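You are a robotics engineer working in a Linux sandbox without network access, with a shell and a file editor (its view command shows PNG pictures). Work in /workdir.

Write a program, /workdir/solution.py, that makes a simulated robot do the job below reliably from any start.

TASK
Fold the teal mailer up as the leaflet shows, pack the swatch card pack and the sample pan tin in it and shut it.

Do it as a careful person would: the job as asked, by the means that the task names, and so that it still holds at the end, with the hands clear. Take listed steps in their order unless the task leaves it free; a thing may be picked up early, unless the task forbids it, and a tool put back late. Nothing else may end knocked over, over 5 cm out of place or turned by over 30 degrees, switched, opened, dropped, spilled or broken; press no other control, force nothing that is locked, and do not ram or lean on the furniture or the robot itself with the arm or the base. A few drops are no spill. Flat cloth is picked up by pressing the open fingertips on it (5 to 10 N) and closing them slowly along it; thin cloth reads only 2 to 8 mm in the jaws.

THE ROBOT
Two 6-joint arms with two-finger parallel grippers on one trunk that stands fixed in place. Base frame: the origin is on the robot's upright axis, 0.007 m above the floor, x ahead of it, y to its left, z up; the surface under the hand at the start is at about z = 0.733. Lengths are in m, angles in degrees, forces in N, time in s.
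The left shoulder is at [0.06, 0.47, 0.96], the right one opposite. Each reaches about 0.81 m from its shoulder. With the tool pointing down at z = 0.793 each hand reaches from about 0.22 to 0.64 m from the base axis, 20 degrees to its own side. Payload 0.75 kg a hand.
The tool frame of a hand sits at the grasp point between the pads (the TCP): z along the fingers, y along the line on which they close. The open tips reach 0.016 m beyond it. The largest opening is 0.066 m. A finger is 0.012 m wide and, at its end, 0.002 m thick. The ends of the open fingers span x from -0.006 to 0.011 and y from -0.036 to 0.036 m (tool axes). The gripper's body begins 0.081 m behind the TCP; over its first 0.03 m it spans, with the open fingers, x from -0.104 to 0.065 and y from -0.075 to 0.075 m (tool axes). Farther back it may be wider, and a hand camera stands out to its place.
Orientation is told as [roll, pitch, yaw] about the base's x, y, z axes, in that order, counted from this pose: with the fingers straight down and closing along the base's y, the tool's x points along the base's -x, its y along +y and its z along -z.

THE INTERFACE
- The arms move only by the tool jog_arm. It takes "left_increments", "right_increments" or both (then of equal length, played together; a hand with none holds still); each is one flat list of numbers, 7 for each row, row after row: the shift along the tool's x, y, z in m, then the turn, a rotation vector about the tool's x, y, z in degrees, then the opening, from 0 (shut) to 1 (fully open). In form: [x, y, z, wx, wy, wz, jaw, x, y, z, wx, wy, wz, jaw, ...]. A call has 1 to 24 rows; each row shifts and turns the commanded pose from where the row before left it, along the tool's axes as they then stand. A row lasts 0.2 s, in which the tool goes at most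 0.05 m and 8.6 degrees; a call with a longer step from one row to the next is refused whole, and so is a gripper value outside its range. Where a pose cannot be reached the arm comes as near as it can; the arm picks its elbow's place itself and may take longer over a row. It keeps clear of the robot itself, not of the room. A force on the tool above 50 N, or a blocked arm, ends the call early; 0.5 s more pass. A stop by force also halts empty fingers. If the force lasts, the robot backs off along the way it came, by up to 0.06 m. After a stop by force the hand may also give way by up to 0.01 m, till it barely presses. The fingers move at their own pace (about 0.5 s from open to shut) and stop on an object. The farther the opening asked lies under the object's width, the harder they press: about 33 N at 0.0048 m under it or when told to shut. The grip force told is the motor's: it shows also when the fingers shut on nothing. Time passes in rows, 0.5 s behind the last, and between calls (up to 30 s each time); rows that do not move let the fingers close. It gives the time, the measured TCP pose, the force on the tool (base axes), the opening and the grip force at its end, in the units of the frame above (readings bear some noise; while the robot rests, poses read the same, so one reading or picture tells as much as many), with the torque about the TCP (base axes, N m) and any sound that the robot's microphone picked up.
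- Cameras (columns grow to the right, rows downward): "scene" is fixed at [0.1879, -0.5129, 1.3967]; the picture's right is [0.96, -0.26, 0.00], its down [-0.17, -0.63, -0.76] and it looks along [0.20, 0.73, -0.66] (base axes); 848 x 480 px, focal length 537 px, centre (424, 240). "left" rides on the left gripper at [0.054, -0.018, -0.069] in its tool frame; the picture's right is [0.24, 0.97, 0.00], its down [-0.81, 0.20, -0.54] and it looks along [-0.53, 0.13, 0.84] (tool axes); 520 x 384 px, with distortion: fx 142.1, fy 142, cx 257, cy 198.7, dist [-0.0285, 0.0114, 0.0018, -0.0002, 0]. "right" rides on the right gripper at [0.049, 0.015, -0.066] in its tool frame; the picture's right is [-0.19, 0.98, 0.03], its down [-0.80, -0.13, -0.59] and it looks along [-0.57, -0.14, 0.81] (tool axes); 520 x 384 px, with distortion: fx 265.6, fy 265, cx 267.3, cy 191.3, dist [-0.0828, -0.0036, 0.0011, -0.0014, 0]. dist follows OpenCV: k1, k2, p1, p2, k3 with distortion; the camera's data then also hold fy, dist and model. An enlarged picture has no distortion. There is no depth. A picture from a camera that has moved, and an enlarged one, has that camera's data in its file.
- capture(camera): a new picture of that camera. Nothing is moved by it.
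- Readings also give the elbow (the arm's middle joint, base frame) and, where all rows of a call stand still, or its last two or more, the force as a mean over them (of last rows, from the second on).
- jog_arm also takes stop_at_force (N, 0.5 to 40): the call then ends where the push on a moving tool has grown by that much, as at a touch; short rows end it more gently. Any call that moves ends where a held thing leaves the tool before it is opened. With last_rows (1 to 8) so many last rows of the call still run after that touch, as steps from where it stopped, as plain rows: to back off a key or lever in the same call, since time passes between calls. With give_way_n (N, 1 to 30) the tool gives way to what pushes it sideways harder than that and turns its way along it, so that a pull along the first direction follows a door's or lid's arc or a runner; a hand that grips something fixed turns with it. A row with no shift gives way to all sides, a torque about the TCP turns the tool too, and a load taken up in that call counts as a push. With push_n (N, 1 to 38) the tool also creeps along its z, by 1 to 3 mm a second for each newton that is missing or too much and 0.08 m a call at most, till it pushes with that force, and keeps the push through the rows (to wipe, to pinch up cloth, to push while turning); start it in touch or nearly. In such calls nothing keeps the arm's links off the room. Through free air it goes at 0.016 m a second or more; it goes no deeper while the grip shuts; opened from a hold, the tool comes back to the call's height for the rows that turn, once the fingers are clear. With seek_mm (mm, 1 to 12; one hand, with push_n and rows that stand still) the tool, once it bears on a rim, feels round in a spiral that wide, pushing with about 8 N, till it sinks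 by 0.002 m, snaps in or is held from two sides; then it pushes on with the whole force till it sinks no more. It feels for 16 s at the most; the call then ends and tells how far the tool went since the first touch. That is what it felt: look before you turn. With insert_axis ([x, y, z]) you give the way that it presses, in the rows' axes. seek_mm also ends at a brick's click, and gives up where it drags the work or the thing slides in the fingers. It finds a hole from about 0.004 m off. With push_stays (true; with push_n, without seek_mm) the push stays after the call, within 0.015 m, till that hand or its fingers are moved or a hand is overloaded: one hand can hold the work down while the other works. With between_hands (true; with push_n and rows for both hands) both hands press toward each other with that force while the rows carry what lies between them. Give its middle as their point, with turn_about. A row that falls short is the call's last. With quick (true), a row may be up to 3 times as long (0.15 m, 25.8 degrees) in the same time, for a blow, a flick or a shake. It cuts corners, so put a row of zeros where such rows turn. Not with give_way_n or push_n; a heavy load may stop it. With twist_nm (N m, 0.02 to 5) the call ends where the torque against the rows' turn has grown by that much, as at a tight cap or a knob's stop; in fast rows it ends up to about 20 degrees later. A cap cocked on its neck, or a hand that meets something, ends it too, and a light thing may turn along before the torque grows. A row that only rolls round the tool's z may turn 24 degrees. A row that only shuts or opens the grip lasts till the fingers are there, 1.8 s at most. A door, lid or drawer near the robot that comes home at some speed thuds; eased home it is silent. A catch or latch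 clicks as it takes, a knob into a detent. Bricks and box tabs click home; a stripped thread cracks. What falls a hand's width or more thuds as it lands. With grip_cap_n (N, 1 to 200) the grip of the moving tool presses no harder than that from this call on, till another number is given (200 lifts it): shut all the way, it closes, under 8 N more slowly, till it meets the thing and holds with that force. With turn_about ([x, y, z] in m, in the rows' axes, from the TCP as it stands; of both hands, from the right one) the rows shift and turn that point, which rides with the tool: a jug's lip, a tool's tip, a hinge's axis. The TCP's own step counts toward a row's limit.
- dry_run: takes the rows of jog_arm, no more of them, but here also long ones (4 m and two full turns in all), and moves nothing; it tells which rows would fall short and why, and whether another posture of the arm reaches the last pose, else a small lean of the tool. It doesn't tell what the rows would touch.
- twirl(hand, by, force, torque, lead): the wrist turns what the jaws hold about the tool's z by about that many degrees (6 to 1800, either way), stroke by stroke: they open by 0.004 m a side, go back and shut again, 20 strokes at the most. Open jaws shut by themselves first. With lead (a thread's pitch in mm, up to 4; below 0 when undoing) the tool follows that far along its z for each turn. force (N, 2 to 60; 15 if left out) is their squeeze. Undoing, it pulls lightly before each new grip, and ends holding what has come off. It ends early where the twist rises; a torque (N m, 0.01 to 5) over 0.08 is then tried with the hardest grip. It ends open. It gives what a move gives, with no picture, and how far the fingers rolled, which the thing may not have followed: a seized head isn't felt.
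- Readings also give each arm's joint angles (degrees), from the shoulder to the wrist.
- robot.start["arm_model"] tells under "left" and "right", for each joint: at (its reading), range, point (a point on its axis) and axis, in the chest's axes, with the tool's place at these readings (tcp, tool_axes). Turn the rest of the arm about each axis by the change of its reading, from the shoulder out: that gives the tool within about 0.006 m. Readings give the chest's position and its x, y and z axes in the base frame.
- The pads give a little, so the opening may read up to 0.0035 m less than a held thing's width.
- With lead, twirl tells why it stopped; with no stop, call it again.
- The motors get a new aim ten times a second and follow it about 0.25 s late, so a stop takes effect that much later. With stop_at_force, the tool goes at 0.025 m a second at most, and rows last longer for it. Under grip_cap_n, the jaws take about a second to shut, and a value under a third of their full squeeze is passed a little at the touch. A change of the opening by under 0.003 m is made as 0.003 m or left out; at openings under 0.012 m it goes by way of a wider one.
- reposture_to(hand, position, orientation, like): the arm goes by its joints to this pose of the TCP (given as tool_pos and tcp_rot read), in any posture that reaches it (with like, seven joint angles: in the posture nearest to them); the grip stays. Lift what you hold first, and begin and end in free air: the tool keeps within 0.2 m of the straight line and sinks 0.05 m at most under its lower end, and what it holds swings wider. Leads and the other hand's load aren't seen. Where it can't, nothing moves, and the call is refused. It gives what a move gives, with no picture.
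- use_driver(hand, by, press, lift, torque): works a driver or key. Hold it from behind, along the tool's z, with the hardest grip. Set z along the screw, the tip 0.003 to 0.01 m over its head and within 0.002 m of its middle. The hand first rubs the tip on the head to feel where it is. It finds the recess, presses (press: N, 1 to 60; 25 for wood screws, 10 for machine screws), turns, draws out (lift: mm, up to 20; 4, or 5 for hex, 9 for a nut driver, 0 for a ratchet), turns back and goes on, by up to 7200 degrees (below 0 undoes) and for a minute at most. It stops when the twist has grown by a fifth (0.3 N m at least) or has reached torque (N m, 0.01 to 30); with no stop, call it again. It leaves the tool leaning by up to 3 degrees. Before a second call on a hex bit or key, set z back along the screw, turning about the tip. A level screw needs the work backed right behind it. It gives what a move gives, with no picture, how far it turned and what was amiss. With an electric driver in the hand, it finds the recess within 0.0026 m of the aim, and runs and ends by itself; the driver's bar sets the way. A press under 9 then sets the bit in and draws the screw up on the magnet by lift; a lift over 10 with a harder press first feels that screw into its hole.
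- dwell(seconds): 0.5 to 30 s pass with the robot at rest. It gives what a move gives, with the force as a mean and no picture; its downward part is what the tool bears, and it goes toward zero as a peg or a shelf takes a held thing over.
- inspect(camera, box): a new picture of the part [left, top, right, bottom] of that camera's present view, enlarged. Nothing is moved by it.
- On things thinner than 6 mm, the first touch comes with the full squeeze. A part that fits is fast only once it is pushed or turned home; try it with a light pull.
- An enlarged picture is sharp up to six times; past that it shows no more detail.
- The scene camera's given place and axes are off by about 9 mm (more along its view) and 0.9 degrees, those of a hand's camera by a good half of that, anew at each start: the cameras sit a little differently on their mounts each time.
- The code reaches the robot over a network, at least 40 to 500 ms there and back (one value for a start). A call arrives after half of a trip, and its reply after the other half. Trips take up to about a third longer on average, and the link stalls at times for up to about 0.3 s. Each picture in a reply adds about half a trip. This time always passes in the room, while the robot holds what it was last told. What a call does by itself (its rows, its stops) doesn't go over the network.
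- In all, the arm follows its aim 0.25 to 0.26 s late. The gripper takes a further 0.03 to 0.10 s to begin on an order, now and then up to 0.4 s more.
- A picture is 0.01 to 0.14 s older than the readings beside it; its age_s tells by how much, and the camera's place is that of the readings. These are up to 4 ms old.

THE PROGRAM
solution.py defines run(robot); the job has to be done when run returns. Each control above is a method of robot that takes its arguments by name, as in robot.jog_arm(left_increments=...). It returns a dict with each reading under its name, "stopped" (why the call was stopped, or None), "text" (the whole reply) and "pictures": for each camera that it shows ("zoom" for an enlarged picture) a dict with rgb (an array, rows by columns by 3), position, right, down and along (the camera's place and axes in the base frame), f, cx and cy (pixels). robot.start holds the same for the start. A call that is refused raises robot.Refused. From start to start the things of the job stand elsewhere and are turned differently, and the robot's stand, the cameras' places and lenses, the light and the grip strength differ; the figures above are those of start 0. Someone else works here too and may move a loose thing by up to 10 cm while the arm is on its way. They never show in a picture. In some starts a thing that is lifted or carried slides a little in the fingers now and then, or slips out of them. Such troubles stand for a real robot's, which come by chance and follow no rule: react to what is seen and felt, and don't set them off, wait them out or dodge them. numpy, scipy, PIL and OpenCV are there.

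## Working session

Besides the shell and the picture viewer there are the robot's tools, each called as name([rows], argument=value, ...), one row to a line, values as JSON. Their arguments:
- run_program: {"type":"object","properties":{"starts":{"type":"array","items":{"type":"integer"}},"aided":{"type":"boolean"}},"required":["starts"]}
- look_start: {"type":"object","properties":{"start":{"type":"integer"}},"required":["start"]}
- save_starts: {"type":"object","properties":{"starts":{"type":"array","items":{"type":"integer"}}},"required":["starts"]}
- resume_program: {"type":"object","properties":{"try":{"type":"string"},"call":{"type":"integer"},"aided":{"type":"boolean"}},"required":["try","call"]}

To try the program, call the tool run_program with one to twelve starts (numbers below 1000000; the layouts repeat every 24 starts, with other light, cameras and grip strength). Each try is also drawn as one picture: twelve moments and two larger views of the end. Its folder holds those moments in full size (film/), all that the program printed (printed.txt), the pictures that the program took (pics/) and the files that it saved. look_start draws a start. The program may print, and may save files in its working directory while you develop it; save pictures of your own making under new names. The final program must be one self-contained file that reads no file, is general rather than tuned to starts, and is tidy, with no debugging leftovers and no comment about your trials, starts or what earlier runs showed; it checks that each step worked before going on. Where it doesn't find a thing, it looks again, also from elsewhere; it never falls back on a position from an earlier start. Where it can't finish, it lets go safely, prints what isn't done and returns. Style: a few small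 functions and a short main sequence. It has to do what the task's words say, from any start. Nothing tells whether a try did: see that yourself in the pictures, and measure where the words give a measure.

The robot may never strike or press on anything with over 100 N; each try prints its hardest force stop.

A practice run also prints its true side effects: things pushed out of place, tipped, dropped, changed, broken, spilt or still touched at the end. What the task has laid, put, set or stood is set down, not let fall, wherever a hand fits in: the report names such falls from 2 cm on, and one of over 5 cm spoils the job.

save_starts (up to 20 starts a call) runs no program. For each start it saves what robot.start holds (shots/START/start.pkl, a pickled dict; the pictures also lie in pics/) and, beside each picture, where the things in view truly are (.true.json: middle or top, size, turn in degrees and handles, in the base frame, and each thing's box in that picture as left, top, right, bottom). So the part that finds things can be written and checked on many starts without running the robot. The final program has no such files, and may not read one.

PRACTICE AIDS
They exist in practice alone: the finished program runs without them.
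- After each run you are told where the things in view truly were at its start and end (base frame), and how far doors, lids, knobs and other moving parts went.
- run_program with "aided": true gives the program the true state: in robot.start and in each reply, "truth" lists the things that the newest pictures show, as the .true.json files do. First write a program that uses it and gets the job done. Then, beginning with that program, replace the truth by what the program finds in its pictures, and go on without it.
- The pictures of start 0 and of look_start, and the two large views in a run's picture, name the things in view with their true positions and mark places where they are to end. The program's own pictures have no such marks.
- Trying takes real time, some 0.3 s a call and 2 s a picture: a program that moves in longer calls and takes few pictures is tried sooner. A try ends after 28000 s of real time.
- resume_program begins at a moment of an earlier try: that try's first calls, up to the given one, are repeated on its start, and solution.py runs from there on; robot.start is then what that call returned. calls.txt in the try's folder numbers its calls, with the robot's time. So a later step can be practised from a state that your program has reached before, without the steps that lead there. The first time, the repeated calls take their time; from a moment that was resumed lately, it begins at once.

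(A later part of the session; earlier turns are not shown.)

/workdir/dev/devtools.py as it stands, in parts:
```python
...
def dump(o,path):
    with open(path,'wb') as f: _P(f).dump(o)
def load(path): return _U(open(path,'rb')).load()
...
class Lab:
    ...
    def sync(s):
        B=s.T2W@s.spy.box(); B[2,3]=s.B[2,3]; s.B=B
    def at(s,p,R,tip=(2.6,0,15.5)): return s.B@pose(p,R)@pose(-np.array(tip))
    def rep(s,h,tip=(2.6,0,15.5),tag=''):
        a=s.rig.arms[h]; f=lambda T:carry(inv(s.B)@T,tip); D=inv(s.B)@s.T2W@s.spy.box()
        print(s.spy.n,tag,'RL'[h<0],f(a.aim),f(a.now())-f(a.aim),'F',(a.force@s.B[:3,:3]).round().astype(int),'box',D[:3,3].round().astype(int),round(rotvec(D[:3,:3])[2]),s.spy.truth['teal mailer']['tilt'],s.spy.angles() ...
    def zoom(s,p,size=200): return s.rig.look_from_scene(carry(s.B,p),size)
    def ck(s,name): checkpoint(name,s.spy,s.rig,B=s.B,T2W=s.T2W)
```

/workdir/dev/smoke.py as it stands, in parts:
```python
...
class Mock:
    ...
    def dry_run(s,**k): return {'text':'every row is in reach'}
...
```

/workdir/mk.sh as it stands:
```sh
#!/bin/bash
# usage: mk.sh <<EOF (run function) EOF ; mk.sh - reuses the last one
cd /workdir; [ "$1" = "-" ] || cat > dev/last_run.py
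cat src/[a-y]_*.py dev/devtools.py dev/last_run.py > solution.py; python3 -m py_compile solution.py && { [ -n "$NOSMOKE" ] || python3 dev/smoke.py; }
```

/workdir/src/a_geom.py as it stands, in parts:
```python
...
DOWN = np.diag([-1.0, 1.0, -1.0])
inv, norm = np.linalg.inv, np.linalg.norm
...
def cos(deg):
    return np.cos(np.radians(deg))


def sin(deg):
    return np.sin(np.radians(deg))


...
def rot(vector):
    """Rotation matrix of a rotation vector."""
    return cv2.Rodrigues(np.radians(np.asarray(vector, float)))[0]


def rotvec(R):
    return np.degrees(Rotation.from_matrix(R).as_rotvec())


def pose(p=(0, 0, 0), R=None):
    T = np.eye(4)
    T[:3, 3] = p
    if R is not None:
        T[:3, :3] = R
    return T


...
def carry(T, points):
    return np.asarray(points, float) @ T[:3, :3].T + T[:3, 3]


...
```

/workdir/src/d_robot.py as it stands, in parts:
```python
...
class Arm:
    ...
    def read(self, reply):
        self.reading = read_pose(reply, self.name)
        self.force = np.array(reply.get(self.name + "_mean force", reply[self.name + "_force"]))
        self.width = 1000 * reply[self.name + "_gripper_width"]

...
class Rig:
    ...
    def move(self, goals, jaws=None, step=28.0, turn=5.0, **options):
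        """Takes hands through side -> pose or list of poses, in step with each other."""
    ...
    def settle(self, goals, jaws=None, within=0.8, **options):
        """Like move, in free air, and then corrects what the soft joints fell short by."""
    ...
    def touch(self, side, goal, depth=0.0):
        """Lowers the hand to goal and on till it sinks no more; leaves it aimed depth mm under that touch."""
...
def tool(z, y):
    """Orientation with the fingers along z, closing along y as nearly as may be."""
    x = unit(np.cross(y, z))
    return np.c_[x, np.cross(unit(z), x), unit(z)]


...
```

```bash
cd /workdir && cat dev/last_run.py; ls view | head -50; cat runs/014_start23/printed.txt | tail -40; python3 -c "
import json
t=json.load(open('shots/23/pics/000_scene.true.json'))
for x in t['things']: print(x)
" | cut -c1-420 | head -20
```

```text
def run(robot):
    L=Lab(robot,'009_start23/cal'); rig=L.rig; at=L.at
    RL=tool([.3,0,-1],-X); RR=tool([-.8,0,-1],-X); tip=(2.6,-33,16)
    rig.move({-1:at([-40,0,80],RL),1:at([215,-25,80],RR,tip)},{-1:0,1:66})
    rig.settle({-1:at([-40,0,10],RL),1:at([205.5,-25,7],RR,tip)})
    rig.touch(-1,at([-40,0,3],RL),6); L.rep(-1); rig.touch(1,at([205.5,-25,0],RR,tip),1); L.rep(1,tip)
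    L.ck('edge')
    for x,z in ((203,1),(200.5,2),(199.5,5),(199,10),(197,16),(194,24),(190,30),(186,35),(205,35),(212,12),(208,6),(190,6),(180,10),(180,30),(160,50),(200,20)):
        if not rig.move({1:at([x,-25,z],RR,tip)},step=3): break
        L.rep(1,tip)
    L.spy.dwell(seconds=20); L.rep(1)
    L.ck('under')
all0.png
all1.png
m.png
rect.png
38  L [-40.    0.   -1.8] [ 0.1 -0.7  5.9] F [-6 -7 14] box [0 0 0] 0 0 
41  R [205.5 -25.    1.1] [-1.5  1.4  1.1] F [-3  2 -4] box [0 0 0] 0 0 
CHECKPOINT edge call 42 t 77.9
43  R [203. -25.   1.] [0.8 0.4 0.7] F [ 9 -4  8] box [0 0 0] 0 0 
44  R [200.5 -25.    2. ] [ 3.   0.5 -0.3] F [15 -6  8] box [0 0 0] 0 0 
45  R [199.5 -25.    5. ] [ 4.1  0.3 -3. ] F [ 8 -2 -4] box [0 0 0] 0 0 
46  R [199. -25.  10.] [ 4.5  0.4 -5.9] F [ 6  0 -5] box [0 0 0] 0 0 Rout=1
47  R [197. -25.  16.] [ 6.2  0.5 -6.8] F [10 -1 -5] box [0 0 0] 0 0 Rinn=2 Rout=1 Rtop=2
48  R [194. -25.  24.] [ 7.7  0.4 -7.5] F [10 -2 -5] box [0 0 0] 0 0 Rinn=7 Rtop=7
49  R [190. -25.  30.] [ 9.9  0.5 -8.3] F [14 -4 -2] box [0 0 0] 0 0 Rinn=11 Rtop=9
50  R [186. -25.  35.] [10.7  0.5 -5.9] F [22 -6  3] box [0 0 0] 0 0 Rinn=17 Rtop=11
51  R [205. -25.  35.] [ 0.9 -0.9 -0.4] F [-6  5 -5] box [0 0 0] 0 0 Rinn=4
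52  R [212. -25.  12.] [0.9 1.6 1.3] F [-1  0  4] box [0 0 0] 0 0 Rinn=4
53  R [208. -25.   6.] [-0.3  0.9  3.3] F [ 6 -3  3] box [0 0 0] 0 0 Rinn=4
54  R [190. -25.   6.] [10.6  2.1 -1.9] F [ 30 -11  14] box [-1  1  0] 0 0 Rinn=2 Rtop=-2
55  R [180. -25.  10.] [-0.9  2.1  2.2] F [ 6 -3  3] box [-1  1  0] 0 0 Rinn=2 Rtop=-2
56  R [180. -25.  30.] [-1.2  0.5  1.4] F [-4  2 -5] box [-1  1  0] 0 0 Rinn=2 Rtop=-2
57  R [160. -25.  50.] [ 1.3 -0.8 -2.5] F [ 0  0 -5] box [-1  1  0] 0 0 Rinn=2 Rtop=-2
58  R [200. -25.  20.] [ 0.4 -0.5  1.6] F [0 0 2] box [-1  1  0] 0 0 Rinn=2 Rtop=-2
59  R [174.5 -25.   41. ] [ 0.5 -0.5  1.7] F [0 0 2] box [-1  1  0] 0 0 Rinn=2 Rtop=-2
CHECKPOINT under call 60 t 129.0
{'name': 'teal mailer', 'centre': [0.37, 0.098, 0.749], 'size': [0.166, 0.103, 0.003], 'yaw': -97.0, 'tilt': 0, 'foot_top_z': [0.748, 0.751], 'box': [428, 271, 499, 352]}
{'name': 'swatch card pack', 'centre': [0.332, -0.267, 0.756], 'size': [0.078, 0.052, 0.016], 'yaw': 110.0, 'tilt': 0, 'foot_top_z': [0.748, 0.764], 'box': [421, 160, 458, 190]}
{'name': 'teal mailer inside', 'top': [0.374, 0.097, 0.751], 'size': [0.122, 0.076], 'yaw': -97.0}
{'name': 'sample pan tin', 'centre': [0.589, 0.262, 0.758], 'size': [0.068, 0.043, 0.019], 'yaw': -125.0, 'tilt': 0, 'foot_top_z': [0.748, 0.767], 'box': [319, 391, 367, 447]}
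{'name': 'teal mailer right inner wall', 'centre': [0.349, -0.077, 0.749], 'handles': [[0.347, -0.098, 0.749]], 'moves': 'turns', 'axis': [-0.99, 0.12, 0.0], 'pivot': [0.352, -0.049, 0.749], 'now': -0.0, 'shut_open': [90.0, 0.0], 'box': [427, 226, 477, 249]}
{'name': 'teal mailer right wall top', 'centre': [0.353, -0.046, 0.749], 'moves': 'turns', 'axis': [-0.99, 0.12, 0.0], 'pivot': [0.353, -0.042, 0.749], 'now': -0.0, 'shut_open': [90.0, 0.0], 'box': [428, 246, 478, 251]}
{'name': 'teal mailer right outer wall', 'centre': [0.357, -0.014, 0.749], 'moves': 'turns', 'axis': [-0.99, 0.12, 0.0], 'pivot': [0.36, 0.015, 0.749], 'now': -0.0, 'shut_open': [90.0, 0.0], 'box': [426, 248, 484, 274]}
{'name': 'teal mailer right front ear', 'centre': [0.279, 0.005, 0.749], 'handles': [[0.281, -0.012, 0.749]], 'moves': 'turns', 'axis': [-0.99, 0.12, 0.0], 'pivot': [0.28, 0.028, 0.749], 'now': -0.0, 'shut_open': [90.0, 0.0], 'box': [482, 253, 513, 272]}
{'name': 'teal mailer right back ear', 'centre': [0.436, -0.013, 0.749], 'handles': [[0.43, -0.03, 0.749]], 'moves': 'turns', 'axis': [-0.99, 0.12, 0.0], 'pivot': [0.441, 0.009, 0.749], 'now': 0.0, 'shut_open': [90.0, 0.0], 'box': [399, 257, 427, 277]}
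{'name': 'teal mailer right lid wing', 'centre': [0.518, -0.013, 0.749], 'handles': [[0.525, -0.034, 0.749]], 'moves': 'turns', 'axis': [-0.99, 0.12, 0.0], 'pivot': [0.518, 0.008, 0.749], 'now': 0.0, 'shut_open': [90.0, 0.0], 'box': [348, 262, 396, 284]}
{'name': 'teal mailer left front ear', 'centre': [0.303, 0.209, 0.749], 'handles': [[0.309, 0.225, 0.749]], 'moves': 'turns', 'axis': [0.99, -0.12, 0.0], 'pivot': [0.299, 0.187, 0.749], 'now': -0.0, 'shut_open': [90.0, 0.0], 'box': [500, 345, 533, 373]}
{'name': 'teal mailer front wall', 'centre': [0.29, 0.107, 0.749], 'moves': 'turns', 'axis': [0.12, 0.99, 0.0], 'pivot': [0.319, 0.104, 0.749], 'now': -0.0, 'shut_open': [90.0, 0.0], 'box': [484, 271, 532, 347]}
{'name': 'teal mailer back wall', 'centre': [0.45, 0.088, 0.749], 'moves': 'turns', 'axis': [-0.12, -0.99, 0.0], 'pivot': [0.421, 0.092, 0.749], 'now': -0.0, 'shut_open': [90.0, 0.0], 'box': [397, 276, 436, 354]}
{'name': 'teal mailer left outer wall', 'centre': [0.383, 0.21, 0.749], 'moves': 'turns', 'axis': [0.99, -0.12, 0.0], 'pivot': [0.38, 0.181, 0.749], 'now': -0.0, 'shut_open': [90.0, 0.0], 'box': [436, 348, 505, 386]}
{'name': 'teal mailer left wall top', 'centre': [0.387, 0.242, 0.749], 'moves': 'turns', 'axis': [0.99, -0.12, 0.0], 'pivot': [0.387, 0.238, 0.749], 'now': -0.0, 'shut_open': [90.0, 0.0], 'box': [441, 381, 503, 388]}
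{'name': 'teal mailer left inner wall', 'centre': [0.391, 0.273, 0.749], 'handles': [[0.393, 0.294, 0.749]], 'moves': 'turns', 'axis': [0.99, -0.12, 0.0], 'pivot': [0.387, 0.245, 0.749], 'now': -0.0, 'shut_open': [90.0, 0.0], 'box': [441, 384, 508, 424]}
```

View /workdir/shots/23/pics/000_scene.png

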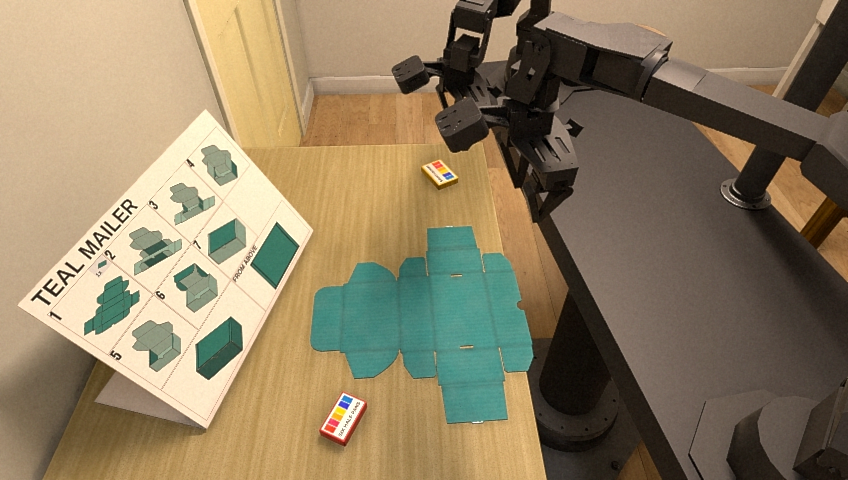

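```bash
cd /workdir && ./mk.sh <<'E'
def run(robot):
    L=Lab(robot,'009_start23/cal'); rig=L.rig; at=L.at
    RL=tool([.7,-.2,-1],-X); RR=tool([0,.7,-1],Y); tip=(2.6,-33,16)
    rig.move({-1:at([-50,35,80],RL),1:at([50,-118,80],RR,tip)},{-1:0,1:66})
    rig.settle({-1:at([-50,35,10],RL),1:at([50,-112,7],RR,tip)})
    rig.touch(-1,at([-50,35,3],RL),6); L.rep(-1); rig.move({1:at([50,-112,-1],RR,tip)},step=3); L.rep(1,tip)
    L.zoom([50,-90,20],250)
    def arc(a,r): return [50,-51.5-r*cos(a),1.5+r*sin(a)]
    for a,r in ((0,55),(3,53),(10,53),(20,53),(30,53),(40,53),(50,53),(50,75)):
        if not rig.move({1:at(arc(a,r),RR,tip)},step=3): break
        L.rep(1,tip)
    L.zoom([50,-90,20],250)
    L.ck('front')
E
```

```text
smoke ok 16 [((1, 'right'), array([  77.,   37.,   78.,  -32.,   65., -177.]))]
```

resume_program(try="009_start23", call=30, aided=true)

```text
start 23: the program ran to its end; ended at 80 s after 13 calls; force stops 0; side effects: post box is still touched; picture: runs/015_start23/film.png
truly, at the start (base frame, m): teal mailer middle [0.37, 0.098, 0.749], turned -97.0 degrees; swatch card pack middle [0.332, -0.267, 0.756], turned 110.0 degrees; teal mailer inside top [0.374, 0.097, 0.751], turned -97.0 degrees; sample pan tin middle [0.589, 0.262, 0.758], turned -125.0 degrees; teal mailer right inner wall middle [0.349, -0.077, 0.749], turned to -0.0 degrees (shut 90.0, open 0.0); teal mailer right wall top middle [0.353, -0.046, 0.749], turned to -0.0 degrees (shut 90.0, open 0.0); teal mailer right outer wall middle [0.357, -0.014, 0.749], turned to -0.0 degrees (shut 90.0, open 0.0); teal mailer right front ear middle [0.279, 0.005, 0.749], turned to -0.0 degrees (shut 90.0, open 0.0); teal mailer right back ear middle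 [0.436, -0.013, 0.749], turned to 0.0 degrees (shut 90.0, open 0.0); teal mailer right lid wing middle [0.518, -0.013, 0.749], turned to 0.0 degrees (shut 90.0, open 0.0); teal mailer left front ear middle [0.303, 0.209, 0.749], turned to -0.0 degrees (shut 90.0, open 0.0); teal mailer front wall middle [0.29, 0.107, 0.749], turned to -0.0 degrees (shut 90.0, open 0.0); teal mailer back wall middle [0.45, 0.088, 0.749], turned to -0.0 degrees (shut 90.0, open 0.0); teal mailer left outer wall middle [0.383, 0.21, 0.749], turned to -0.0 degrees (shut 90.0, open 0.0); teal mailer left wall top middle [0.387, 0.242, 0.749], turned to -0.0 degrees (shut 90.0, open 0.0); teal mailer left inner wall middle [0.391, 0.273, 0.749], turned to -0.0 degrees (shut 90.0, open 0.0)
truly, at the end (base frame, m): teal mailer middle [0.371, 0.096, 0.749], turned -97.0 degrees; swatch card pack middle [0.332, -0.267, 0.756], turned 110.0 degrees; teal mailer inside top [0.375, 0.096, 0.751], turned -97.0 degrees; sample pan tin middle [0.589, 0.262, 0.758], turned -125.0 degrees; teal mailer left back ear middle [0.462, 0.189, 0.75], turned to 0.0 degrees (shut 90.0, open 0.0); teal mailer left outer wall middle [0.385, 0.208, 0.75], turned to 0.0 degrees (shut 90.0, open 0.0); teal mailer back wall middle [0.451, 0.087, 0.75], turned to 0.0 degrees (shut 90.0, open 0.0); teal mailer left wall top middle [0.389, 0.24, 0.75], turned to -0.0 degrees (shut 90.0, open 0.0); teal mailer right front ear middle [0.28, 0.004, 0.75], turned to 0.0 degrees (shut 90.0, open 0.0); teal mailer left inner wall middle [0.392, 0.271, 0.75], turned to -0.0 degrees (shut 90.0, open 0.0); teal mailer left lid wing middle [0.541, 0.17, 0.75], turned to 0.0 degrees (shut 90.0, open 0.0); teal mailer left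 front ear middle [0.305, 0.208, 0.75], turned to 0.0 degrees (shut 90.0, open 0.0); teal mailer right outer wall middle [0.358, -0.015, 0.75], turned to 0.0 degrees (shut 90.0, open 0.0); teal mailer lid middle [0.529, 0.077, 0.75], turned to -0.0 degrees (shut 90.0, open 0.0); teal mailer front wall middle [0.292, 0.106, 0.75], turned to 0.0 degrees (shut 90.0, open 0.0); teal mailer right wall top middle [0.354, -0.047, 0.75], turned to -0.0 degrees (shut 90.0, open 0.0)
truly, parts that move: teal mailer right inner wall turns from 90 (shut) to 0 (open) degrees: -0 at the start, -0 to -0 on the way, -0 at the end; teal mailer right wall top turns from 90 (shut) to 0 (open) degrees: -0 at the start, -0 to -0 on the way, -0 at the end; teal mailer right outer wall turns from 90 (shut) to 0 (open) degrees: -0 at the start, -0 to -0 on the way, 0 at the end; teal mailer right front ear turns from 90 (shut) to 0 (open) degrees: -0 at the start, -0 to -0 on the way, 0 at the end; teal mailer right back ear turns from 90 (shut) to 0 (open) degrees: 0 at the start, 0 to 0 on the way, 0 at the end; teal mailer right lid wing turns from 90 (shut) to 0 (open) degrees: 0 at the start, 0 to 0 on the way, 0 at the end; teal mailer left front ear turns from 90 (shut) to 0 (open) degrees: -0 at the start, -0 to -0 on the way, 0 at the end; teal mailer front wall turns from 90 (shut) to 0 (open) degrees: -0 at the start, -0 to -0 on the way, 0 at the end
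  !! 31 right hand out of reach, approached as far as the arm can: row 18 (row 18: joint 6 at its end (1 is at the shoulder); short by 0.012 m and 3.0 degrees)
  !! 32 right hand out of reach, approached as far as the arm can: row 1 (row 1: joint 6 at its end (1 is at the shoulder); short by 0.024 m and 3.0 degrees)
  !! 33 right hand out of reach, approached as far as the arm can: row 1 (row 1: joint 6 at its end (1 is at the shoulder); short by 0.025 m and 3.0 degrees)
  !! 34 right hand out of reach, approached as far as the arm can: row 1 (row 1: joint 6 at its end (1 is at the shoulder); short by 0.024 m and 3.0 degrees)
  !! 35 right hand out of reach, approached as far as the arm can: row 1 (row 1: joint 6 at its end (1 is at the shoulder); short by 0.028 m and 4.0 degrees)
38  L [-50.   35.   -0.7] [-1.2  1.5  6.2] F [-12 -16  22] box [1 1 0] 0 0 
  !! 39 right hand out of reach, approached as far as the arm can: row 3 (row 3: joint 6 at its end (1 is at the shoulder); short by 0.004 m and 1.0 degrees)
39  R [ 115.  -105.5   83.5] [0. 0. 0.] F [10 -2  1] box [1 1 0] 0 0 
  !! 41 right hand out of reach, approached as far as the arm can: row 3 (row 3: joint 6 at its end (1 is at the shoulder); short by 0.004 m and 1.0 degrees)
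CHECKPOINT front call 43 t 79.7
```

```bash
cd /workdir && ./mk.sh <<'E'
def run(robot):
    L=Lab(robot,'009_start23/cal'); rig=L.rig; at=L.at
    RL=tool([.7,-.2,-1],-X); RR=tool([0,.7,-1],-Y); tip=(2.6,33,16)
    rig.move({-1:at([-50,35,80],RL),1:at([50,-118,80],RR,tip)},{-1:0,1:66})
    rig.settle({-1:at([-50,35,10],RL),1:at([50,-112,7],RR,tip)})
    rig.touch(-1,at([-50,35,3],RL),6); L.rep(-1); rig.move({1:at([50,-112,-1],RR,tip)},step=3); L.rep(1,tip)
    L.zoom([50,-90,20],250)
    def arc(a,r): return [50,-51.5-r*cos(a),1.5+r*sin(a)]
    for a,r in ((0,55),(3,53),(10,53),(20,53),(30,53),(40,53),(50,53),(50,75)):
        if not rig.move({1:at(arc(a,r),RR,tip)},step=3): break
        L.rep(1,tip)
    L.zoom([50,-90,20],250)
    L.ck('front')
E
```

```text
smoke ok 16 []
```

resume_program(try="009_start23", call=30, aided=true)

```text
start 23: the program ran to its end; ended at 78 s after 13 calls; force stops 0; side effects: post box is still touched; picture: runs/016_start23/film.png
truly, at the start (base frame, m): teal mailer middle [0.37, 0.098, 0.749], turned -97.0 degrees; swatch card pack middle [0.332, -0.267, 0.756], turned 110.0 degrees; teal mailer inside top [0.374, 0.097, 0.751], turned -97.0 degrees; sample pan tin middle [0.589, 0.262, 0.758], turned -125.0 degrees; teal mailer right inner wall middle [0.349, -0.077, 0.749], turned to -0.0 degrees (shut 90.0, open 0.0); teal mailer right wall top middle [0.353, -0.046, 0.749], turned to -0.0 degrees (shut 90.0, open 0.0); teal mailer right outer wall middle [0.357, -0.014, 0.749], turned to -0.0 degrees (shut 90.0, open 0.0); teal mailer right front ear middle [0.279, 0.005, 0.749], turned to -0.0 degrees (shut 90.0, open 0.0); teal mailer right back ear middle [0.436, -0.013, 0.749],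 turned to 0.0 degrees (shut 90.0, open 0.0); teal mailer right lid wing middle [0.518, -0.013, 0.749], turned to 0.0 degrees (shut 90.0, open 0.0); teal mailer left front ear middle [0.303, 0.209, 0.749], turned to -0.0 degrees (shut 90.0, open 0.0); teal mailer front wall middle [0.29, 0.107, 0.749], turned to -0.0 degrees (shut 90.0, open 0.0); teal mailer back wall middle [0.45, 0.088, 0.749], turned to -0.0 degrees (shut 90.0, open 0.0); teal mailer left outer wall middle [0.383, 0.21, 0.749], turned to -0.0 degrees (shut 90.0, open 0.0); teal mailer left wall top middle [0.387, 0.242, 0.749], turned to -0.0 degrees (shut 90.0, open 0.0); teal mailer left inner wall middle [0.391, 0.273, 0.749], turned to -0.0 degrees (shut 90.0, open 0.0)
truly, at the end (base frame, m): teal mailer middle [0.372, 0.096, 0.749], turned -97.0 degrees; swatch card pack middle [0.332, -0.267, 0.756], turned 110.0 degrees; teal mailer inside top [0.376, 0.096, 0.751], turned -97.0 degrees; sample pan tin middle [0.589, 0.262, 0.758], turned -125.0 degrees; teal mailer left back ear middle [0.462, 0.189, 0.75], turned to 0.0 degrees (shut 90.0, open 0.0); teal mailer left outer wall middle [0.385, 0.208, 0.749], turned to 0.0 degrees (shut 90.0, open 0.0); teal mailer back wall middle [0.452, 0.087, 0.75], turned to 0.0 degrees (shut 90.0, open 0.0); teal mailer front wall middle [0.292, 0.106, 0.75], turned to 0.0 degrees (shut 90.0, open 0.0); teal mailer right front ear middle [0.281, 0.004, 0.75], turned to 0.0 degrees (shut 90.0, open 0.0); teal mailer left wall top middle [0.389, 0.24, 0.75], turned to -0.0 degrees (shut 90.0, open 0.0); teal mailer left inner wall middle [0.393, 0.271, 0.75], turned to -0.0 degrees (shut 90.0, open 0.0); teal mailer left lid wing middle [0.541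, 0.17, 0.75], turned to 0.0 degrees (shut 90.0, open 0.0); teal mailer left front ear middle [0.305, 0.208, 0.75], turned to 0.0 degrees (shut 90.0, open 0.0); teal mailer lid middle [0.53, 0.077, 0.75], turned to -0.0 degrees (shut 90.0, open 0.0); teal mailer right outer wall middle [0.358, -0.015, 0.75], turned to 0.0 degrees (shut 90.0, open 0.0); teal mailer right wall top middle [0.354, -0.047, 0.75], turned to -0.0 degrees (shut 90.0, open 0.0)
truly, parts that move: teal mailer right inner wall turns from 90 (shut) to 0 (open) degrees: -0 at the start, -0 to -0 on the way, -0 at the end; teal mailer right wall top turns from 90 (shut) to 0 (open) degrees: -0 at the start, -0 to -0 on the way, -0 at the end; teal mailer right outer wall turns from 90 (shut) to 0 (open) degrees: -0 at the start, -0 to -0 on the way, 0 at the end; teal mailer right front ear turns from 90 (shut) to 0 (open) degrees: -0 at the start, -0 to -0 on the way, 0 at the end; teal mailer right back ear turns from 90 (shut) to 0 (open) degrees: 0 at the start, 0 to 0 on the way, 0 at the end; teal mailer right lid wing turns from 90 (shut) to 0 (open) degrees: 0 at the start, 0 to 0 on the way, 0 at the end; teal mailer left front ear turns from 90 (shut) to 0 (open) degrees: -0 at the start, -0 to -0 on the way, 0 at the end; teal mailer front wall turns from 90 (shut) to 0 (open) degrees: -0 at the start, -0 to -0 on the way, 0 at the end
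  !! 32 right hand out of reach, approached as far as the arm can: row 2 (row 2: the arm would meet the robot's body; short by 0.013 m and 0.0 degrees)
  !! 33 right hand out of reach, approached as far as the arm can: row 1 (row 1: the arm would meet the robot's body; short by 0.027 m and 1.0 degrees)
  !! 34 right hand out of reach, approached as far as the arm can: row 1 (row 1: the arm would meet the robot's body; short by 0.025 m and 0.0 degrees)
  !! 35 right hand out of reach, approached as far as the arm can: row 1 (row 1: the arm would meet the robot's body; short by 0.023 m and 0.0 degrees)
38  L [-50.   35.   -0.1] [1.3 2.4 5.9] F [-2 -2  8] box [2 2 0] 0 0 
  !! 39 right hand out of reach, approached as far as the arm can: row 1 (row 1: the arm would meet the robot's body; short by 0.012 m and 1.0 degrees)
39  R [  52.8 -116.3   38.2] [0. 0. 0.] F [0 0 3] box [2 2 0] 0 0 
  !! 41 right hand out of reach, approached as far as the arm can: row 1 (row 1: the arm would meet the robot's body; short by 0.012 m and 1.0 degrees)
CHECKPOINT front call 43 t 78.0
```

```bash
cd /workdir && ./mk.sh <<'E'
def run(robot):
    L=Lab(robot,'009_start23/cal'); rig=L.rig
    rng=np.random.default_rng(1); out=[]
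    def rows(a,Ts,jaw):
        c=a.command; r=[]
        for T in Ts:
            s=inv(c)@T; c=T; r+=[float(v) for v in (*s[:3,3]/1000,*rotvec(s[:3,:3]),jaw)]
        return r
    for k in range(70):
        tl,tr=rng.uniform(0,50,2); yl,yr=rng.choice([0,90,45,135,180],2); jl,jr=rng.choice([0.,1.],2)
        RL=rot(-tl*X)@rot(rng.uniform(-20,20)*Y)@rot(-yl*Z)@DOWN; RR=rot(tr*X)@rot(rng.uniform(-20,20)*Y)@rot(yr*Z)@DOWN
        off=np.array([rng.uniform(-50,50),0,rng.uniform(-30,30)])
        TL=[pose([400,50,900],RL)]*22; TR=[pose(np.array([400,-250+15*i,900])+off,RR) for i in range(22)]
        t=robot.dry_run(left_increments=rows(rig.arms[-1],TL,jl),right_increments=rows(rig.arms[1],TR,jr))['text']
        out.append(('hh',TL,TR,jl,jr,t))
        if k<3: print(t[:500])
    for k in range(50):
        RR=rot(rng.uniform(0,50)*X)@rot(rng.uniform(-50,10)*Y)@rot(rng.choice([0,90,45,135,180])*Z)@DOWN
        y,z=rng.uniform(-200,50),rng.uniform(745,830)
        TR=[pose(np.array([420-12*i,y,z]),RR) for i in range(22)]
        t=robot.dry_run(right_increments=rows(rig.arms[1],TR,1.))['text']
        out.append(('hb',None,TR,1,1,t))
        if k<2: print(t[:500])
    pickle.dump(out,open('probe.pkl','wb'))
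E
```

```text
smoke ok 0 []
```

resume_program(try="009_start23", call=30, aided=true)

```text
start 23: the program ran to its end; ended at 100 s after 120 calls; force stops 0; side effects: none; picture: runs/017_start23/film.png
truly, at the start (base frame, m): teal mailer middle [0.37, 0.098, 0.749], turned -97.0 degrees; swatch card pack middle [0.332, -0.267, 0.756], turned 110.0 degrees; teal mailer inside top [0.374, 0.097, 0.751], turned -97.0 degrees; sample pan tin middle [0.589, 0.262, 0.758], turned -125.0 degrees; teal mailer right inner wall middle [0.349, -0.077, 0.749], turned to -0.0 degrees (shut 90.0, open 0.0); teal mailer right wall top middle [0.353, -0.046, 0.749], turned to -0.0 degrees (shut 90.0, open 0.0); teal mailer right outer wall middle [0.357, -0.014, 0.749], turned to -0.0 degrees (shut 90.0, open 0.0); teal mailer right front ear middle [0.279, 0.005, 0.749], turned to -0.0 degrees (shut 90.0, open 0.0); teal mailer right back ear middle [0.436, -0.013, 0.749], turned to 0.0 degrees (shut 90.0, open 0.0); teal mailer right lid wing middle [0.518, -0.013, 0.749], turned to 0.0 degrees (shut 90.0, open 0.0); teal mailer left front ear middle [0.303, 0.209, 0.749], turned to -0.0 degrees (shut 90.0, open 0.0); teal mailer front wall middle [0.29, 0.107, 0.749], turned to -0.0 degrees (shut 90.0, open 0.0); teal mailer back wall middle [0.45, 0.088, 0.749], turned to -0.0 degrees (shut 90.0, open 0.0); teal mailer left outer wall middle [0.383, 0.21, 0.749], turned to -0.0 degrees (shut 90.0, open 0.0); teal mailer left wall top middle [0.387, 0.242, 0.749], turned to -0.0 degrees (shut 90.0, open 0.0); teal mailer left inner wall middle [0.391, 0.273, 0.749], turned to -0.0 degrees (shut 90.0, open 0.0)
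truly, at the end (base frame, m): teal mailer middle [0.37, 0.098, 0.749], turned -97.0 degrees; swatch card pack middle [0.332, -0.267, 0.756], turned 110.0 degrees; teal mailer inside top [0.374, 0.097, 0.751], turned -97.0 degrees; sample pan tin middle [0.589, 0.262, 0.758], turned -125.0 degrees; teal mailer left inner wall middle [0.391, 0.273, 0.749], turned to -0.0 degrees (shut 90.0, open 0.0); teal mailer left wall top middle [0.387, 0.242, 0.749], turned to -0.0 degrees (shut 90.0, open 0.0); teal mailer left front ear middle [0.303, 0.209, 0.749], turned to -0.0 degrees (shut 90.0, open 0.0); teal mailer left outer wall middle [0.383, 0.21, 0.749], turned to -0.0 degrees (shut 90.0, open 0.0); teal mailer left back ear middle [0.461, 0.19, 0.749], turned to 0.0 degrees (shut 90.0, open 0.0); teal mailer front wall middle [0.29, 0.107, 0.749], turned to -0.0 degrees (shut 90.0, open 0.0); teal mailer right inner wall middle [0.349, -0.077, 0.749], turned to -0.0 degrees (shut 90.0, open 0.0); teal mailer left lid wing middle [0.54, 0.171, 0.749], turned to 0.0 degrees (shut 90.0, open 0.0); teal mailer back wall middle [0.45, 0.088, 0.749], turned to -0.0 degrees (shut 90.0, open 0.0); teal mailer right wall top middle [0.353, -0.046, 0.749], turned to -0.0 degrees (shut 90.0, open 0.0)
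truly, parts that move: teal mailer right inner wall turns from 90 (shut) to 0 (open) degrees: -0 at the start, -0 to -0 on the way, -0 at the end; teal mailer right wall top turns from 90 (shut) to 0 (open) degrees: -0 at the start, -0 to -0 on the way, -0 at the end; teal mailer right outer wall turns from 90 (shut) to 0 (open) degrees: -0 at the start, -0 to -0 on the way, -0 at the end; teal mailer right front ear turns from 90 (shut) to 0 (open) degrees: -0 at the start, -0 to -0 on the way, -0 at the end; teal mailer right back ear turns from 90 (shut) to 0 (open) degrees: 0 at the start, 0 to 0 on the way, 0 at the end; teal mailer right lid wing turns from 90 (shut) to 0 (open) degrees: 0 at the start, 0 to 0 on the way, 0 at the end; teal mailer left front ear turns from 90 (shut) to 0 (open) degrees: -0 at the start, -0 to -0 on the way, -0 at the end; teal mailer front wall turns from 90 (shut) to 0 (open) degrees: -0 at the start, -0 to -0 on the way, -0 at the end
every row is in reach
right hand would fall short: row 19, 20, 21, 22 (row 19: the arm is stretched; short by 0.017 m and 0.0 degrees; no clear posture reaches the last pose from here; it does with the tool turned by [21.0, -21.0, -5.0] degrees about the base axes)
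left hand would fall short: row 1, 2, 3, 4, 5, 6, 7, 8, 9, 10, 11, 12, 13, 14, 15, 16, 17, 18, 19, 20, 21, 22 (row 1: joint 6 at its end (1 is at the shoulder); short by 0.096 m and 45.0 degrees; another posture of the arm reaches the last pose)
right hand would fall short: row 13, 14, 15, 16, 17, 18, 19, 20, 21, 22 (row 13: the arm would meet the robot's body; short by 0.006 m and 0.0 degrees; no clear posture reaches the last pose from here)
right hand would fall short: row 18, 19, 20, 21, 22 (row 18: the arm would meet the robot's body; short by 0.004 m and 0.0 degrees; no clear posture reaches the last pose from here)
```

```bash
cd /workdir && cat > dev/t4.py <<'E'
import re,pickle
exec(open('src/a_geom.py').read())
np.set_printoptions(precision=0,suppress=True,linewidth=200)
out=pickle.load(open('runs/017_start23/probe.pkl','rb'))
from collections import Counter
print(Counter(re.sub(r'[-\d.]+','',m) for o in out if o[0]=='hh' for m in re.findall(r'\(row \d+: ([^;]*);',o[5]) ), sum('every' in o[5] for o in out if o[0]=='hh'))
print([o[5] for o in out if o[0]=='hh' and 'other' in o[5].replace('another','')][:3])
for o in out:
    if o[0]=='hb':
        m=re.search(r'\(row (\d+): ([^;]*); short by ([\d.]+)',o[5])
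        if m and 'body' in m[2]:
            T=o[2][int(m[1])-1].copy(); T[0,3]+=1000*float(m[3])
            print(T[:3,3],(T[:3,2]*100),(T[:3,0]*100), m[1])
E
python3 dev/t4.py
```

```text
Counter({'the arm would meet the other arm': 24, 'joint  at its end ( is at the shoulder)': 22, 'the arm is stretched': 6}) 19
['right hand would fall short: row 22 (row 22: the arm would meet the other arm; short by 0.013 m and 0.0 degrees; another posture of the arm reaches the last pose)', 'right hand would fall short: row 21, 22 (row 21: the arm would meet the other arm; short by 0.016 m and 0.0 degrees; another posture of the arm reaches the last pose)', 'right hand would fall short: row 17, 18, 19, 20, 21, 22 (row 17: the arm would meet the other arm; short by 0.009 m and 0.0 degrees; another posture of the arm reaches the last pose)']
[282.   9. 789.] [ 72.   5. -70.] [-70.   5. -72.] 13
[220. -64. 787.] [ 32.  11. -94.] [-95.   4. -32.] 18
[ 257. -104.  788.] [ 41.  16. -90.] [-65. -64. -41.] 15
[339. -19. 786.] [ 59.  59. -56.] [ 81. -43.  40.] 8
[247.  45. 807.] [ 21.  70. -68.] [-69. -39. -61.] 16
[248.  47. 778.] [ -6.  66. -75.] [ -0. -75. -66.] 16
[297.   5. 774.] [ 63.  33. -70.] [ -0. -91. -42.] 12
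[291. -38. 776.] [ 49.  12. -86.] [ -0. -99. -14.] 12
[195.  15. 823.] [ -8.  47. -88.] [-100.   -4.    7.] 20
[ 261. -191.  754.] [ 25.  70. -66.] [-68. -35. -64.] 15
[238. -92. 745.] [ -2.  44. -90.] [-71. -64. -30.] 17
[ 206. -145.  796.] [ -0.  51. -86.] [-100.   -0.    0.] 20
[270.   4. 763.] [ 40.  41. -82.] [-92.  18. -35.] 14
[278. -72. 812.] [ 70.  30. -65.] [-51. -43. -74.] 14
[239.  -0. 821.] [ 32.  10. -94.] [ -0. -99. -10.] 17
[296.  12. 805.] [ 59.  52. -62.] [ -0. -76. -65.] 12
[ 291. -139.  770.] [  6.  66. -75.] [100.  -4.   5.] 12
[285. -64. 796.] [ 48.  36. -80.] [ -0. -91. -41.] 13
[252.   9. 824.] [ 41.  48. -77.] [ -0. -85. -53.] 16
[ 233. -129.  764.] [-12.  53. -84.] [-70. -64. -31.] 17
[ 300. -121.  806.] [ 71.  52. -48.] [ -0. -67. -74.] 12
[282.  17. 773.] [ 74.   2. -67.] [-67.   2. -74.] 13
[ 203. -120.  808.] [  4.  27. -96.] [-100.    1.   -4.] 20
[235. -85. 804.] [ -4.  69. -72.] [ -0. -72. -69.] 17
[251. -24. 761.] [  9.  12. -99.] [ 70. -71.  -2.] 16
[ 241. -115.  754.] [  3.  66. -75.] [-71. -52. -49.] 17
[299. -64. 798.] [ 69.  28. -67.] [ -0. -93. -38.] 12
[329. -12. 757.] [ 72.  34. -61.] [ 49. -86.  10.] 9
[ 228. -152.  823.] [  1.  50. -87.] [ 71. -62. -34.] 18
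[341.   5. 765.] [ 74.  49. -47.] [ 68. -53.  51.] 8
[ 268. -100.  783.] [ 20.  63. -75.] [ -0. -77. -64.] 14
[ 342. -161.  828.] [ 72.  50. -48.] [ 70. -52.  50.] 8
[ 341. -198.  773.] [ 75.  47. -47.] [ 66. -53.  53.] 8
[293.  15. 771.] [  4.  73. -69.] [100.  -3.   3.] 12
[289.  40. 813.] [ 62.  23. -75.] [ -0. -95. -30.] 13
```

```bash
cd /workdir && cat > dev/t4.py <<'E'
import re,pickle
exec(open('src/a_geom.py').read())
np.set_printoptions(precision=0,suppress=True,linewidth=200)
out=pickle.load(open('runs/017_start23/probe.pkl','rb'))
def boxes(j):
    h=j*33
    b={'rail':((-20,-75,-105),(20,75,-74)),'body':((-40,-25,-135),(20,25,-86)),'d405':((-116,-22,-139),(-63,22,-94)),'cam':((40,-30,-95),(63,30,-73)),'wrist':((-35,-35,-220),(35,35,-135))}
    for s in(1,-1):
        for n,(x0,x1,y0,y1,z0,z1) in enumerate([(-5,9,0,7,0,16),(-12,13,2,15,-18,0),(-20,18,4,23,-36,-18),(-27,27,6,26,-74,-36)]):
            b[f'f{n}{s}']=((x0,min(s*(h+y0),s*(h+y1)),z0),(x1,max(s*(h+y0),s*(h+y1)),z1))
    return b
def pts(lo,hi):
    g=np.stack(np.meshgrid(*[np.linspace(a,b,int((b-a)/6)+2) for a,b in zip(lo,hi)]),-1).reshape(-1,3); return g
def dist(p,lo,hi): return norm(np.maximum(np.maximum(np.array(lo)-p,p-np.array(hi)),0),axis=1).min()
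for o in out:
    m=re.search(r'right hand.*\(row (\d+): ([^;]*); short by ([\d.]+)',o[5])
    if not m or 'left hand' in o[5]: continue
    T=o[2][int(m[1])-1].copy()
    if o[0]=='hb' and 'body' in m[2]:
        T[0,3]+=1000*float(m[3])
        d=sorted((round(dist(carry(T,pts(*b)),(-500,-900,700),(170,900,830))),k) for k,b in boxes(1).items())
        print('hb',d[:3])
    if 'other' in m[2]:
        T[1,3]-=1000*float(m[3]); D=inv(o[1][0])@T
        d=sorted((round(dist(carry(D,pts(*b)),*c)),k,l) for k,b in boxes(o[4]).items() for l,c in boxes(o[3]).items())
        print('hh',d[:3],(T-o[1][0])[:3,3],o[3],o[4])
for o in out:
    if o[0]=='hh' and 'every' in o[5]:
        d=min((round(dist(carry(inv(o[1][0])@T,pts(*b)),*c)),k,l) for T in o[2][-6:] for k,b in boxes(o[4]).items() for l,c in boxes(o[3]).items()); print('free',d,end=' ')
E
python3 dev/t4.py
```

```text
hh [(0, 'body', 'f2-1'), (0, 'body', 'f3-1'), (0, 'body', 'rail')] [-31.   2. -25.] 1.0 1.0
hh [(0, 'd405', 'd405'), (0, 'f11', 'f01'), (0, 'f2-1', 'f01')] [ 33. -16. -20.] 1.0 0.0
hh [(0, 'd405', 'wrist'), (4, 'd405', 'body'), (17, 'd405', 'rail')] [ 37. -69.   8.] 0.0 1.0
hh [(0, 'body', 'f3-1'), (0, 'body', 'rail'), (0, 'd405', 'body')] [16. 10. -3.] 1.0 0.0
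hh [(0, 'd405', 'body'), (0, 'd405', 'wrist'), (11, 'd405', 'd405')] [ 29. -83.  16.] 1.0 1.0
hh [(0, 'body', 'rail'), (0, 'f11', 'rail'), (0, 'f2-1', 'f11')] [-27.  -4.  20.] 1.0 1.0
hh [(0, 'rail', 'body'), (0, 'wrist', 'd405'), (2, 'f21', 'f1-1')] [-37. -15. -17.] 0.0 0.0
hh [(0, 'body', 'd405'), (0, 'd405', 'body'), (0, 'd405', 'd405')] [ -35. -100.    1.] 0.0 1.0
hh [(0, 'd405', 'wrist'), (7, 'f3-1', 'rail'), (8, 'd405', 'rail')] [-31. -56.   2.] 0.0 0.0
hh [(0, 'body', 'f3-1'), (0, 'body', 'rail'), (0, 'rail', 'body')] [-21. -33. -24.] 1.0 1.0
hh [(0, 'body', 'rail'), (0, 'd405', 'body'), (0, 'd405', 'f3-1')] [-18. -95. -29.] 0.0 0.0
hh [(0, 'cam', 'f3-1'), (0, 'cam', 'rail'), (0, 'f3-1', 'f1-1')] [ 6. 11. -0.] 1.0 0.0
hh [(0, 'body', 'f2-1'), (0, 'body', 'f3-1'), (0, 'body', 'rail')] [-43. -18. -27.] 1.0 1.0
hh [(0, 'body', 'rail'), (0, 'f3-1', 'body'), (0, 'f3-1', 'rail')] [-22. -43.  19.] 1.0 1.0
hh [(0, 'body', 'd405'), (0, 'f11', 'f3-1'), (0, 'f21', 'body')] [-22. -19.  25.] 0.0 1.0
hh [(0, 'rail', 'f31'), (0, 'wrist', 'd405'), (1, 'rail', 'f3-1')] [ -0. -53. -28.] 0.0 0.0
hh [(0, 'body', 'rail'), (0, 'd405', 'rail'), (0, 'd405', 'wrist')] [  4. -27.  -4.] 0.0 1.0
hh [(0, 'd405', 'wrist'), (0, 'f11', 'f1-1'), (0, 'f11', 'f2-1')] [31.  8. 29.] 1.0 1.0
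hh [(0, 'd405', 'body'), (0, 'd405', 'd405'), (0, 'd405', 'wrist')] [ -2. -76.   8.] 0.0 1.0
hh [(0, 'f2-1', 'f31'), (0, 'rail', 'd405'), (1, 'f3-1', 'f31')] [ -8. -41.  25.] 1.0 0.0
hh [(0, 'f01', 'f1-1'), (0, 'f01', 'f2-1'), (0, 'f11', 'f1-1')] [-19. -20.  -8.] 0.0 1.0
hh [(0, 'd405', 'body'), (0, 'd405', 'd405'), (0, 'd405', 'wrist')] [-48.   5. -20.] 0.0 0.0
hh [(0, 'body', 'rail'), (0, 'd405', 'wrist'), (0, 'f01', 'f1-1')] [ 28. -10.  26.] 0.0 1.0
hh [(0, 'd405', 'body'), (0, 'd405', 'rail'), (0, 'd405', 'wrist')] [-32.  -1. -26.] 1.0 1.0
hb [(0, 'cam'), (26, 'rail'), (26, 'wrist')]
hb [(3, 'cam'), (5, 'f3-1'), (8, 'f31')]
hb [(0, 'cam'), (4, 'f31'), (5, 'rail')]
hb [(0, 'd405'), (36, 'wrist'), (57, 'body')]
hb [(1, 'cam'), (14, 'f31'), (21, 'f21')]
hb [(8, 'rail'), (21, 'f31'), (23, 'f21')]
hb [(3, 'rail'), (13, 'wrist'), (27, 'body')]
hb [(4, 'rail'), (33, 'f31'), (48, 'wrist')]
hb [(1, 'f3-1'), (8, 'f2-1'), (12, 'f1-1')]
hb [(3, 'cam'), (3, 'rail'), (10, 'wrist')]
hb [(3, 'rail'), (4, 'cam'), (8, 'f31')]
hb [(9, 'f3-1'), (14, 'cam'), (16, 'rail')]
hb [(5, 'cam'), (22, 'wrist'), (37, 'body')]
hb [(0, 'cam'), (9, 'rail'), (13, 'f31')]
hb [(4, 'f31'), (6, 'f21'), (18, 'f11')]
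hb [(4, 'rail'), (28, 'wrist'), (35, 'f31')]
hb [(0, 'd405'), (75, 'body'), (80, 'wrist')]
hb [(4, 'rail'), (28, 'f31'), (43, 'cam')]
hb [(6, 'f31'), (15, 'rail'), (16, 'f21')]
hb [(6, 'cam'), (7, 'f31'), (13, 'f21')]
hb [(3, 'rail'), (4, 'wrist'), (22, 'body')]
hb [(0, 'cam'), (7, 'wrist'), (13, 'body')]
hb [(4, 'f3-1'), (14, 'f2-1'), (15, 'f21')]
hb [(7, 'f31'), (10, 'f21'), (15, 'rail')]
hb [(7, 'rail'), (14, 'f31'), (22, 'd405')]
hb [(2, 'cam'), (4, 'rail'), (8, 'f31')]
hb [(2, 'rail'), (26, 'wrist'), (35, 'f31')]
hb [(0, 'd405'), (3, 'wrist'), (30, 'body')]
hb [(4, 'f21'), (9, 'f31'), (15, 'f11')]
hb [(0, 'd405'), (0, 'wrist'), (45, 'body')]
hb [(6, 'rail'), (25, 'f31'), (36, 'f21')]
hb [(0, 'd405'), (45, 'wrist'), (54, 'body')]
hb [(0, 'd405'), (0, 'wrist'), (43, 'body')]
hb [(2, 'd405'), (78, 'body'), (82, 'wrist')]
hb [(4, 'rail'), (27, 'f31'), (40, 'cam')]
free (0, 'body', 'f3-1') free (0, 'f2-1', 'f01') free (0, 'd405', 'body') free (0, 'body', 'd405') free (0, 'body', 'cam') free (0, 'd405', 'd405') free (0, 'f0-1', 'f0-1') free (0, 'body', 'rail') free (0, 'body', 'd405') free (0, 'body', 'rail') free (0, 'body', 'f2-1') free (0, 'body', 'body') free (0, 'f0-1', 'f0-1') free (0, 'f01', 'f2-1') free (0, 'cam', 'rail') free (0, 'f0-1', 'f0-1') free (0, 'f0-1', 'f1-1') free (0, 'f01', 'f21') free (0, 'd405', 'rail') 
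```

```bash
cd /workdir
./mk.sh <<'E'
def run(robot):
    L=Lab(robot,'009_start23/cal'); rig=L.rig; at=L.at
    R={s:tool([-.3*s,0,-1],-X) for s in(1,-1)}
    rig.move({s:at([s*110,0,60],R[s]) for s in R},{-1:0,1:0})
    rig.settle({s:at([s*110,0,10],R[s]) for s in R})
    for s in R: rig.touch(s,at([s*110,0,3],R[s]),4); L.rep(s)
    G=pose([405,10,L.B[2,3]],rot(-90*Z))
    rig.move({s:G@inv(L.B)@rig.arms[s].aim for s in R},step=6); L.rep(1); L.rep(-1)
    rig.move({s:pose(60*Z)@rig.arms[s].aim for s in R}); L.sync(); print(L.B[:3,3],rotvec(L.B[:3,:3]))
    L.ck('placed')
    RL=tool([.7,-.2,-1],-X); RR=tool([0,.6,-1],-Y); tip=(2.6,33,16)
    rig.move({-1:at([-50,35,80],RL),1:at([50,-118,80],RR,tip)},{-1:0,1:66})
    rig.settle({-1:at([-50,35,10],RL),1:at([50,-112,7],RR,tip)})
    rig.touch(-1,at([-50,35,3],RL),6); L.rep(-1); rig.touch(1,at([50,-112,0],RR,tip),1); L.rep(1,tip)
    L.zoom([50,-90,20],250)
    def arc(a,r): return [50,-51.5-r*cos(a),1.5+r*sin(a)]
    for a,r in ((0,55),(3,53),(10,53),(20,53),(30,53),(40,53),(50,53),(50,75)):
        if not rig.move({1:at(arc(a,r),RR,tip)},step=3): break
        L.rep(1,tip)
    L.zoom([50,-90,20],250)
    L.ck('front')
E
```

```text
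smoke ok 26 []
```

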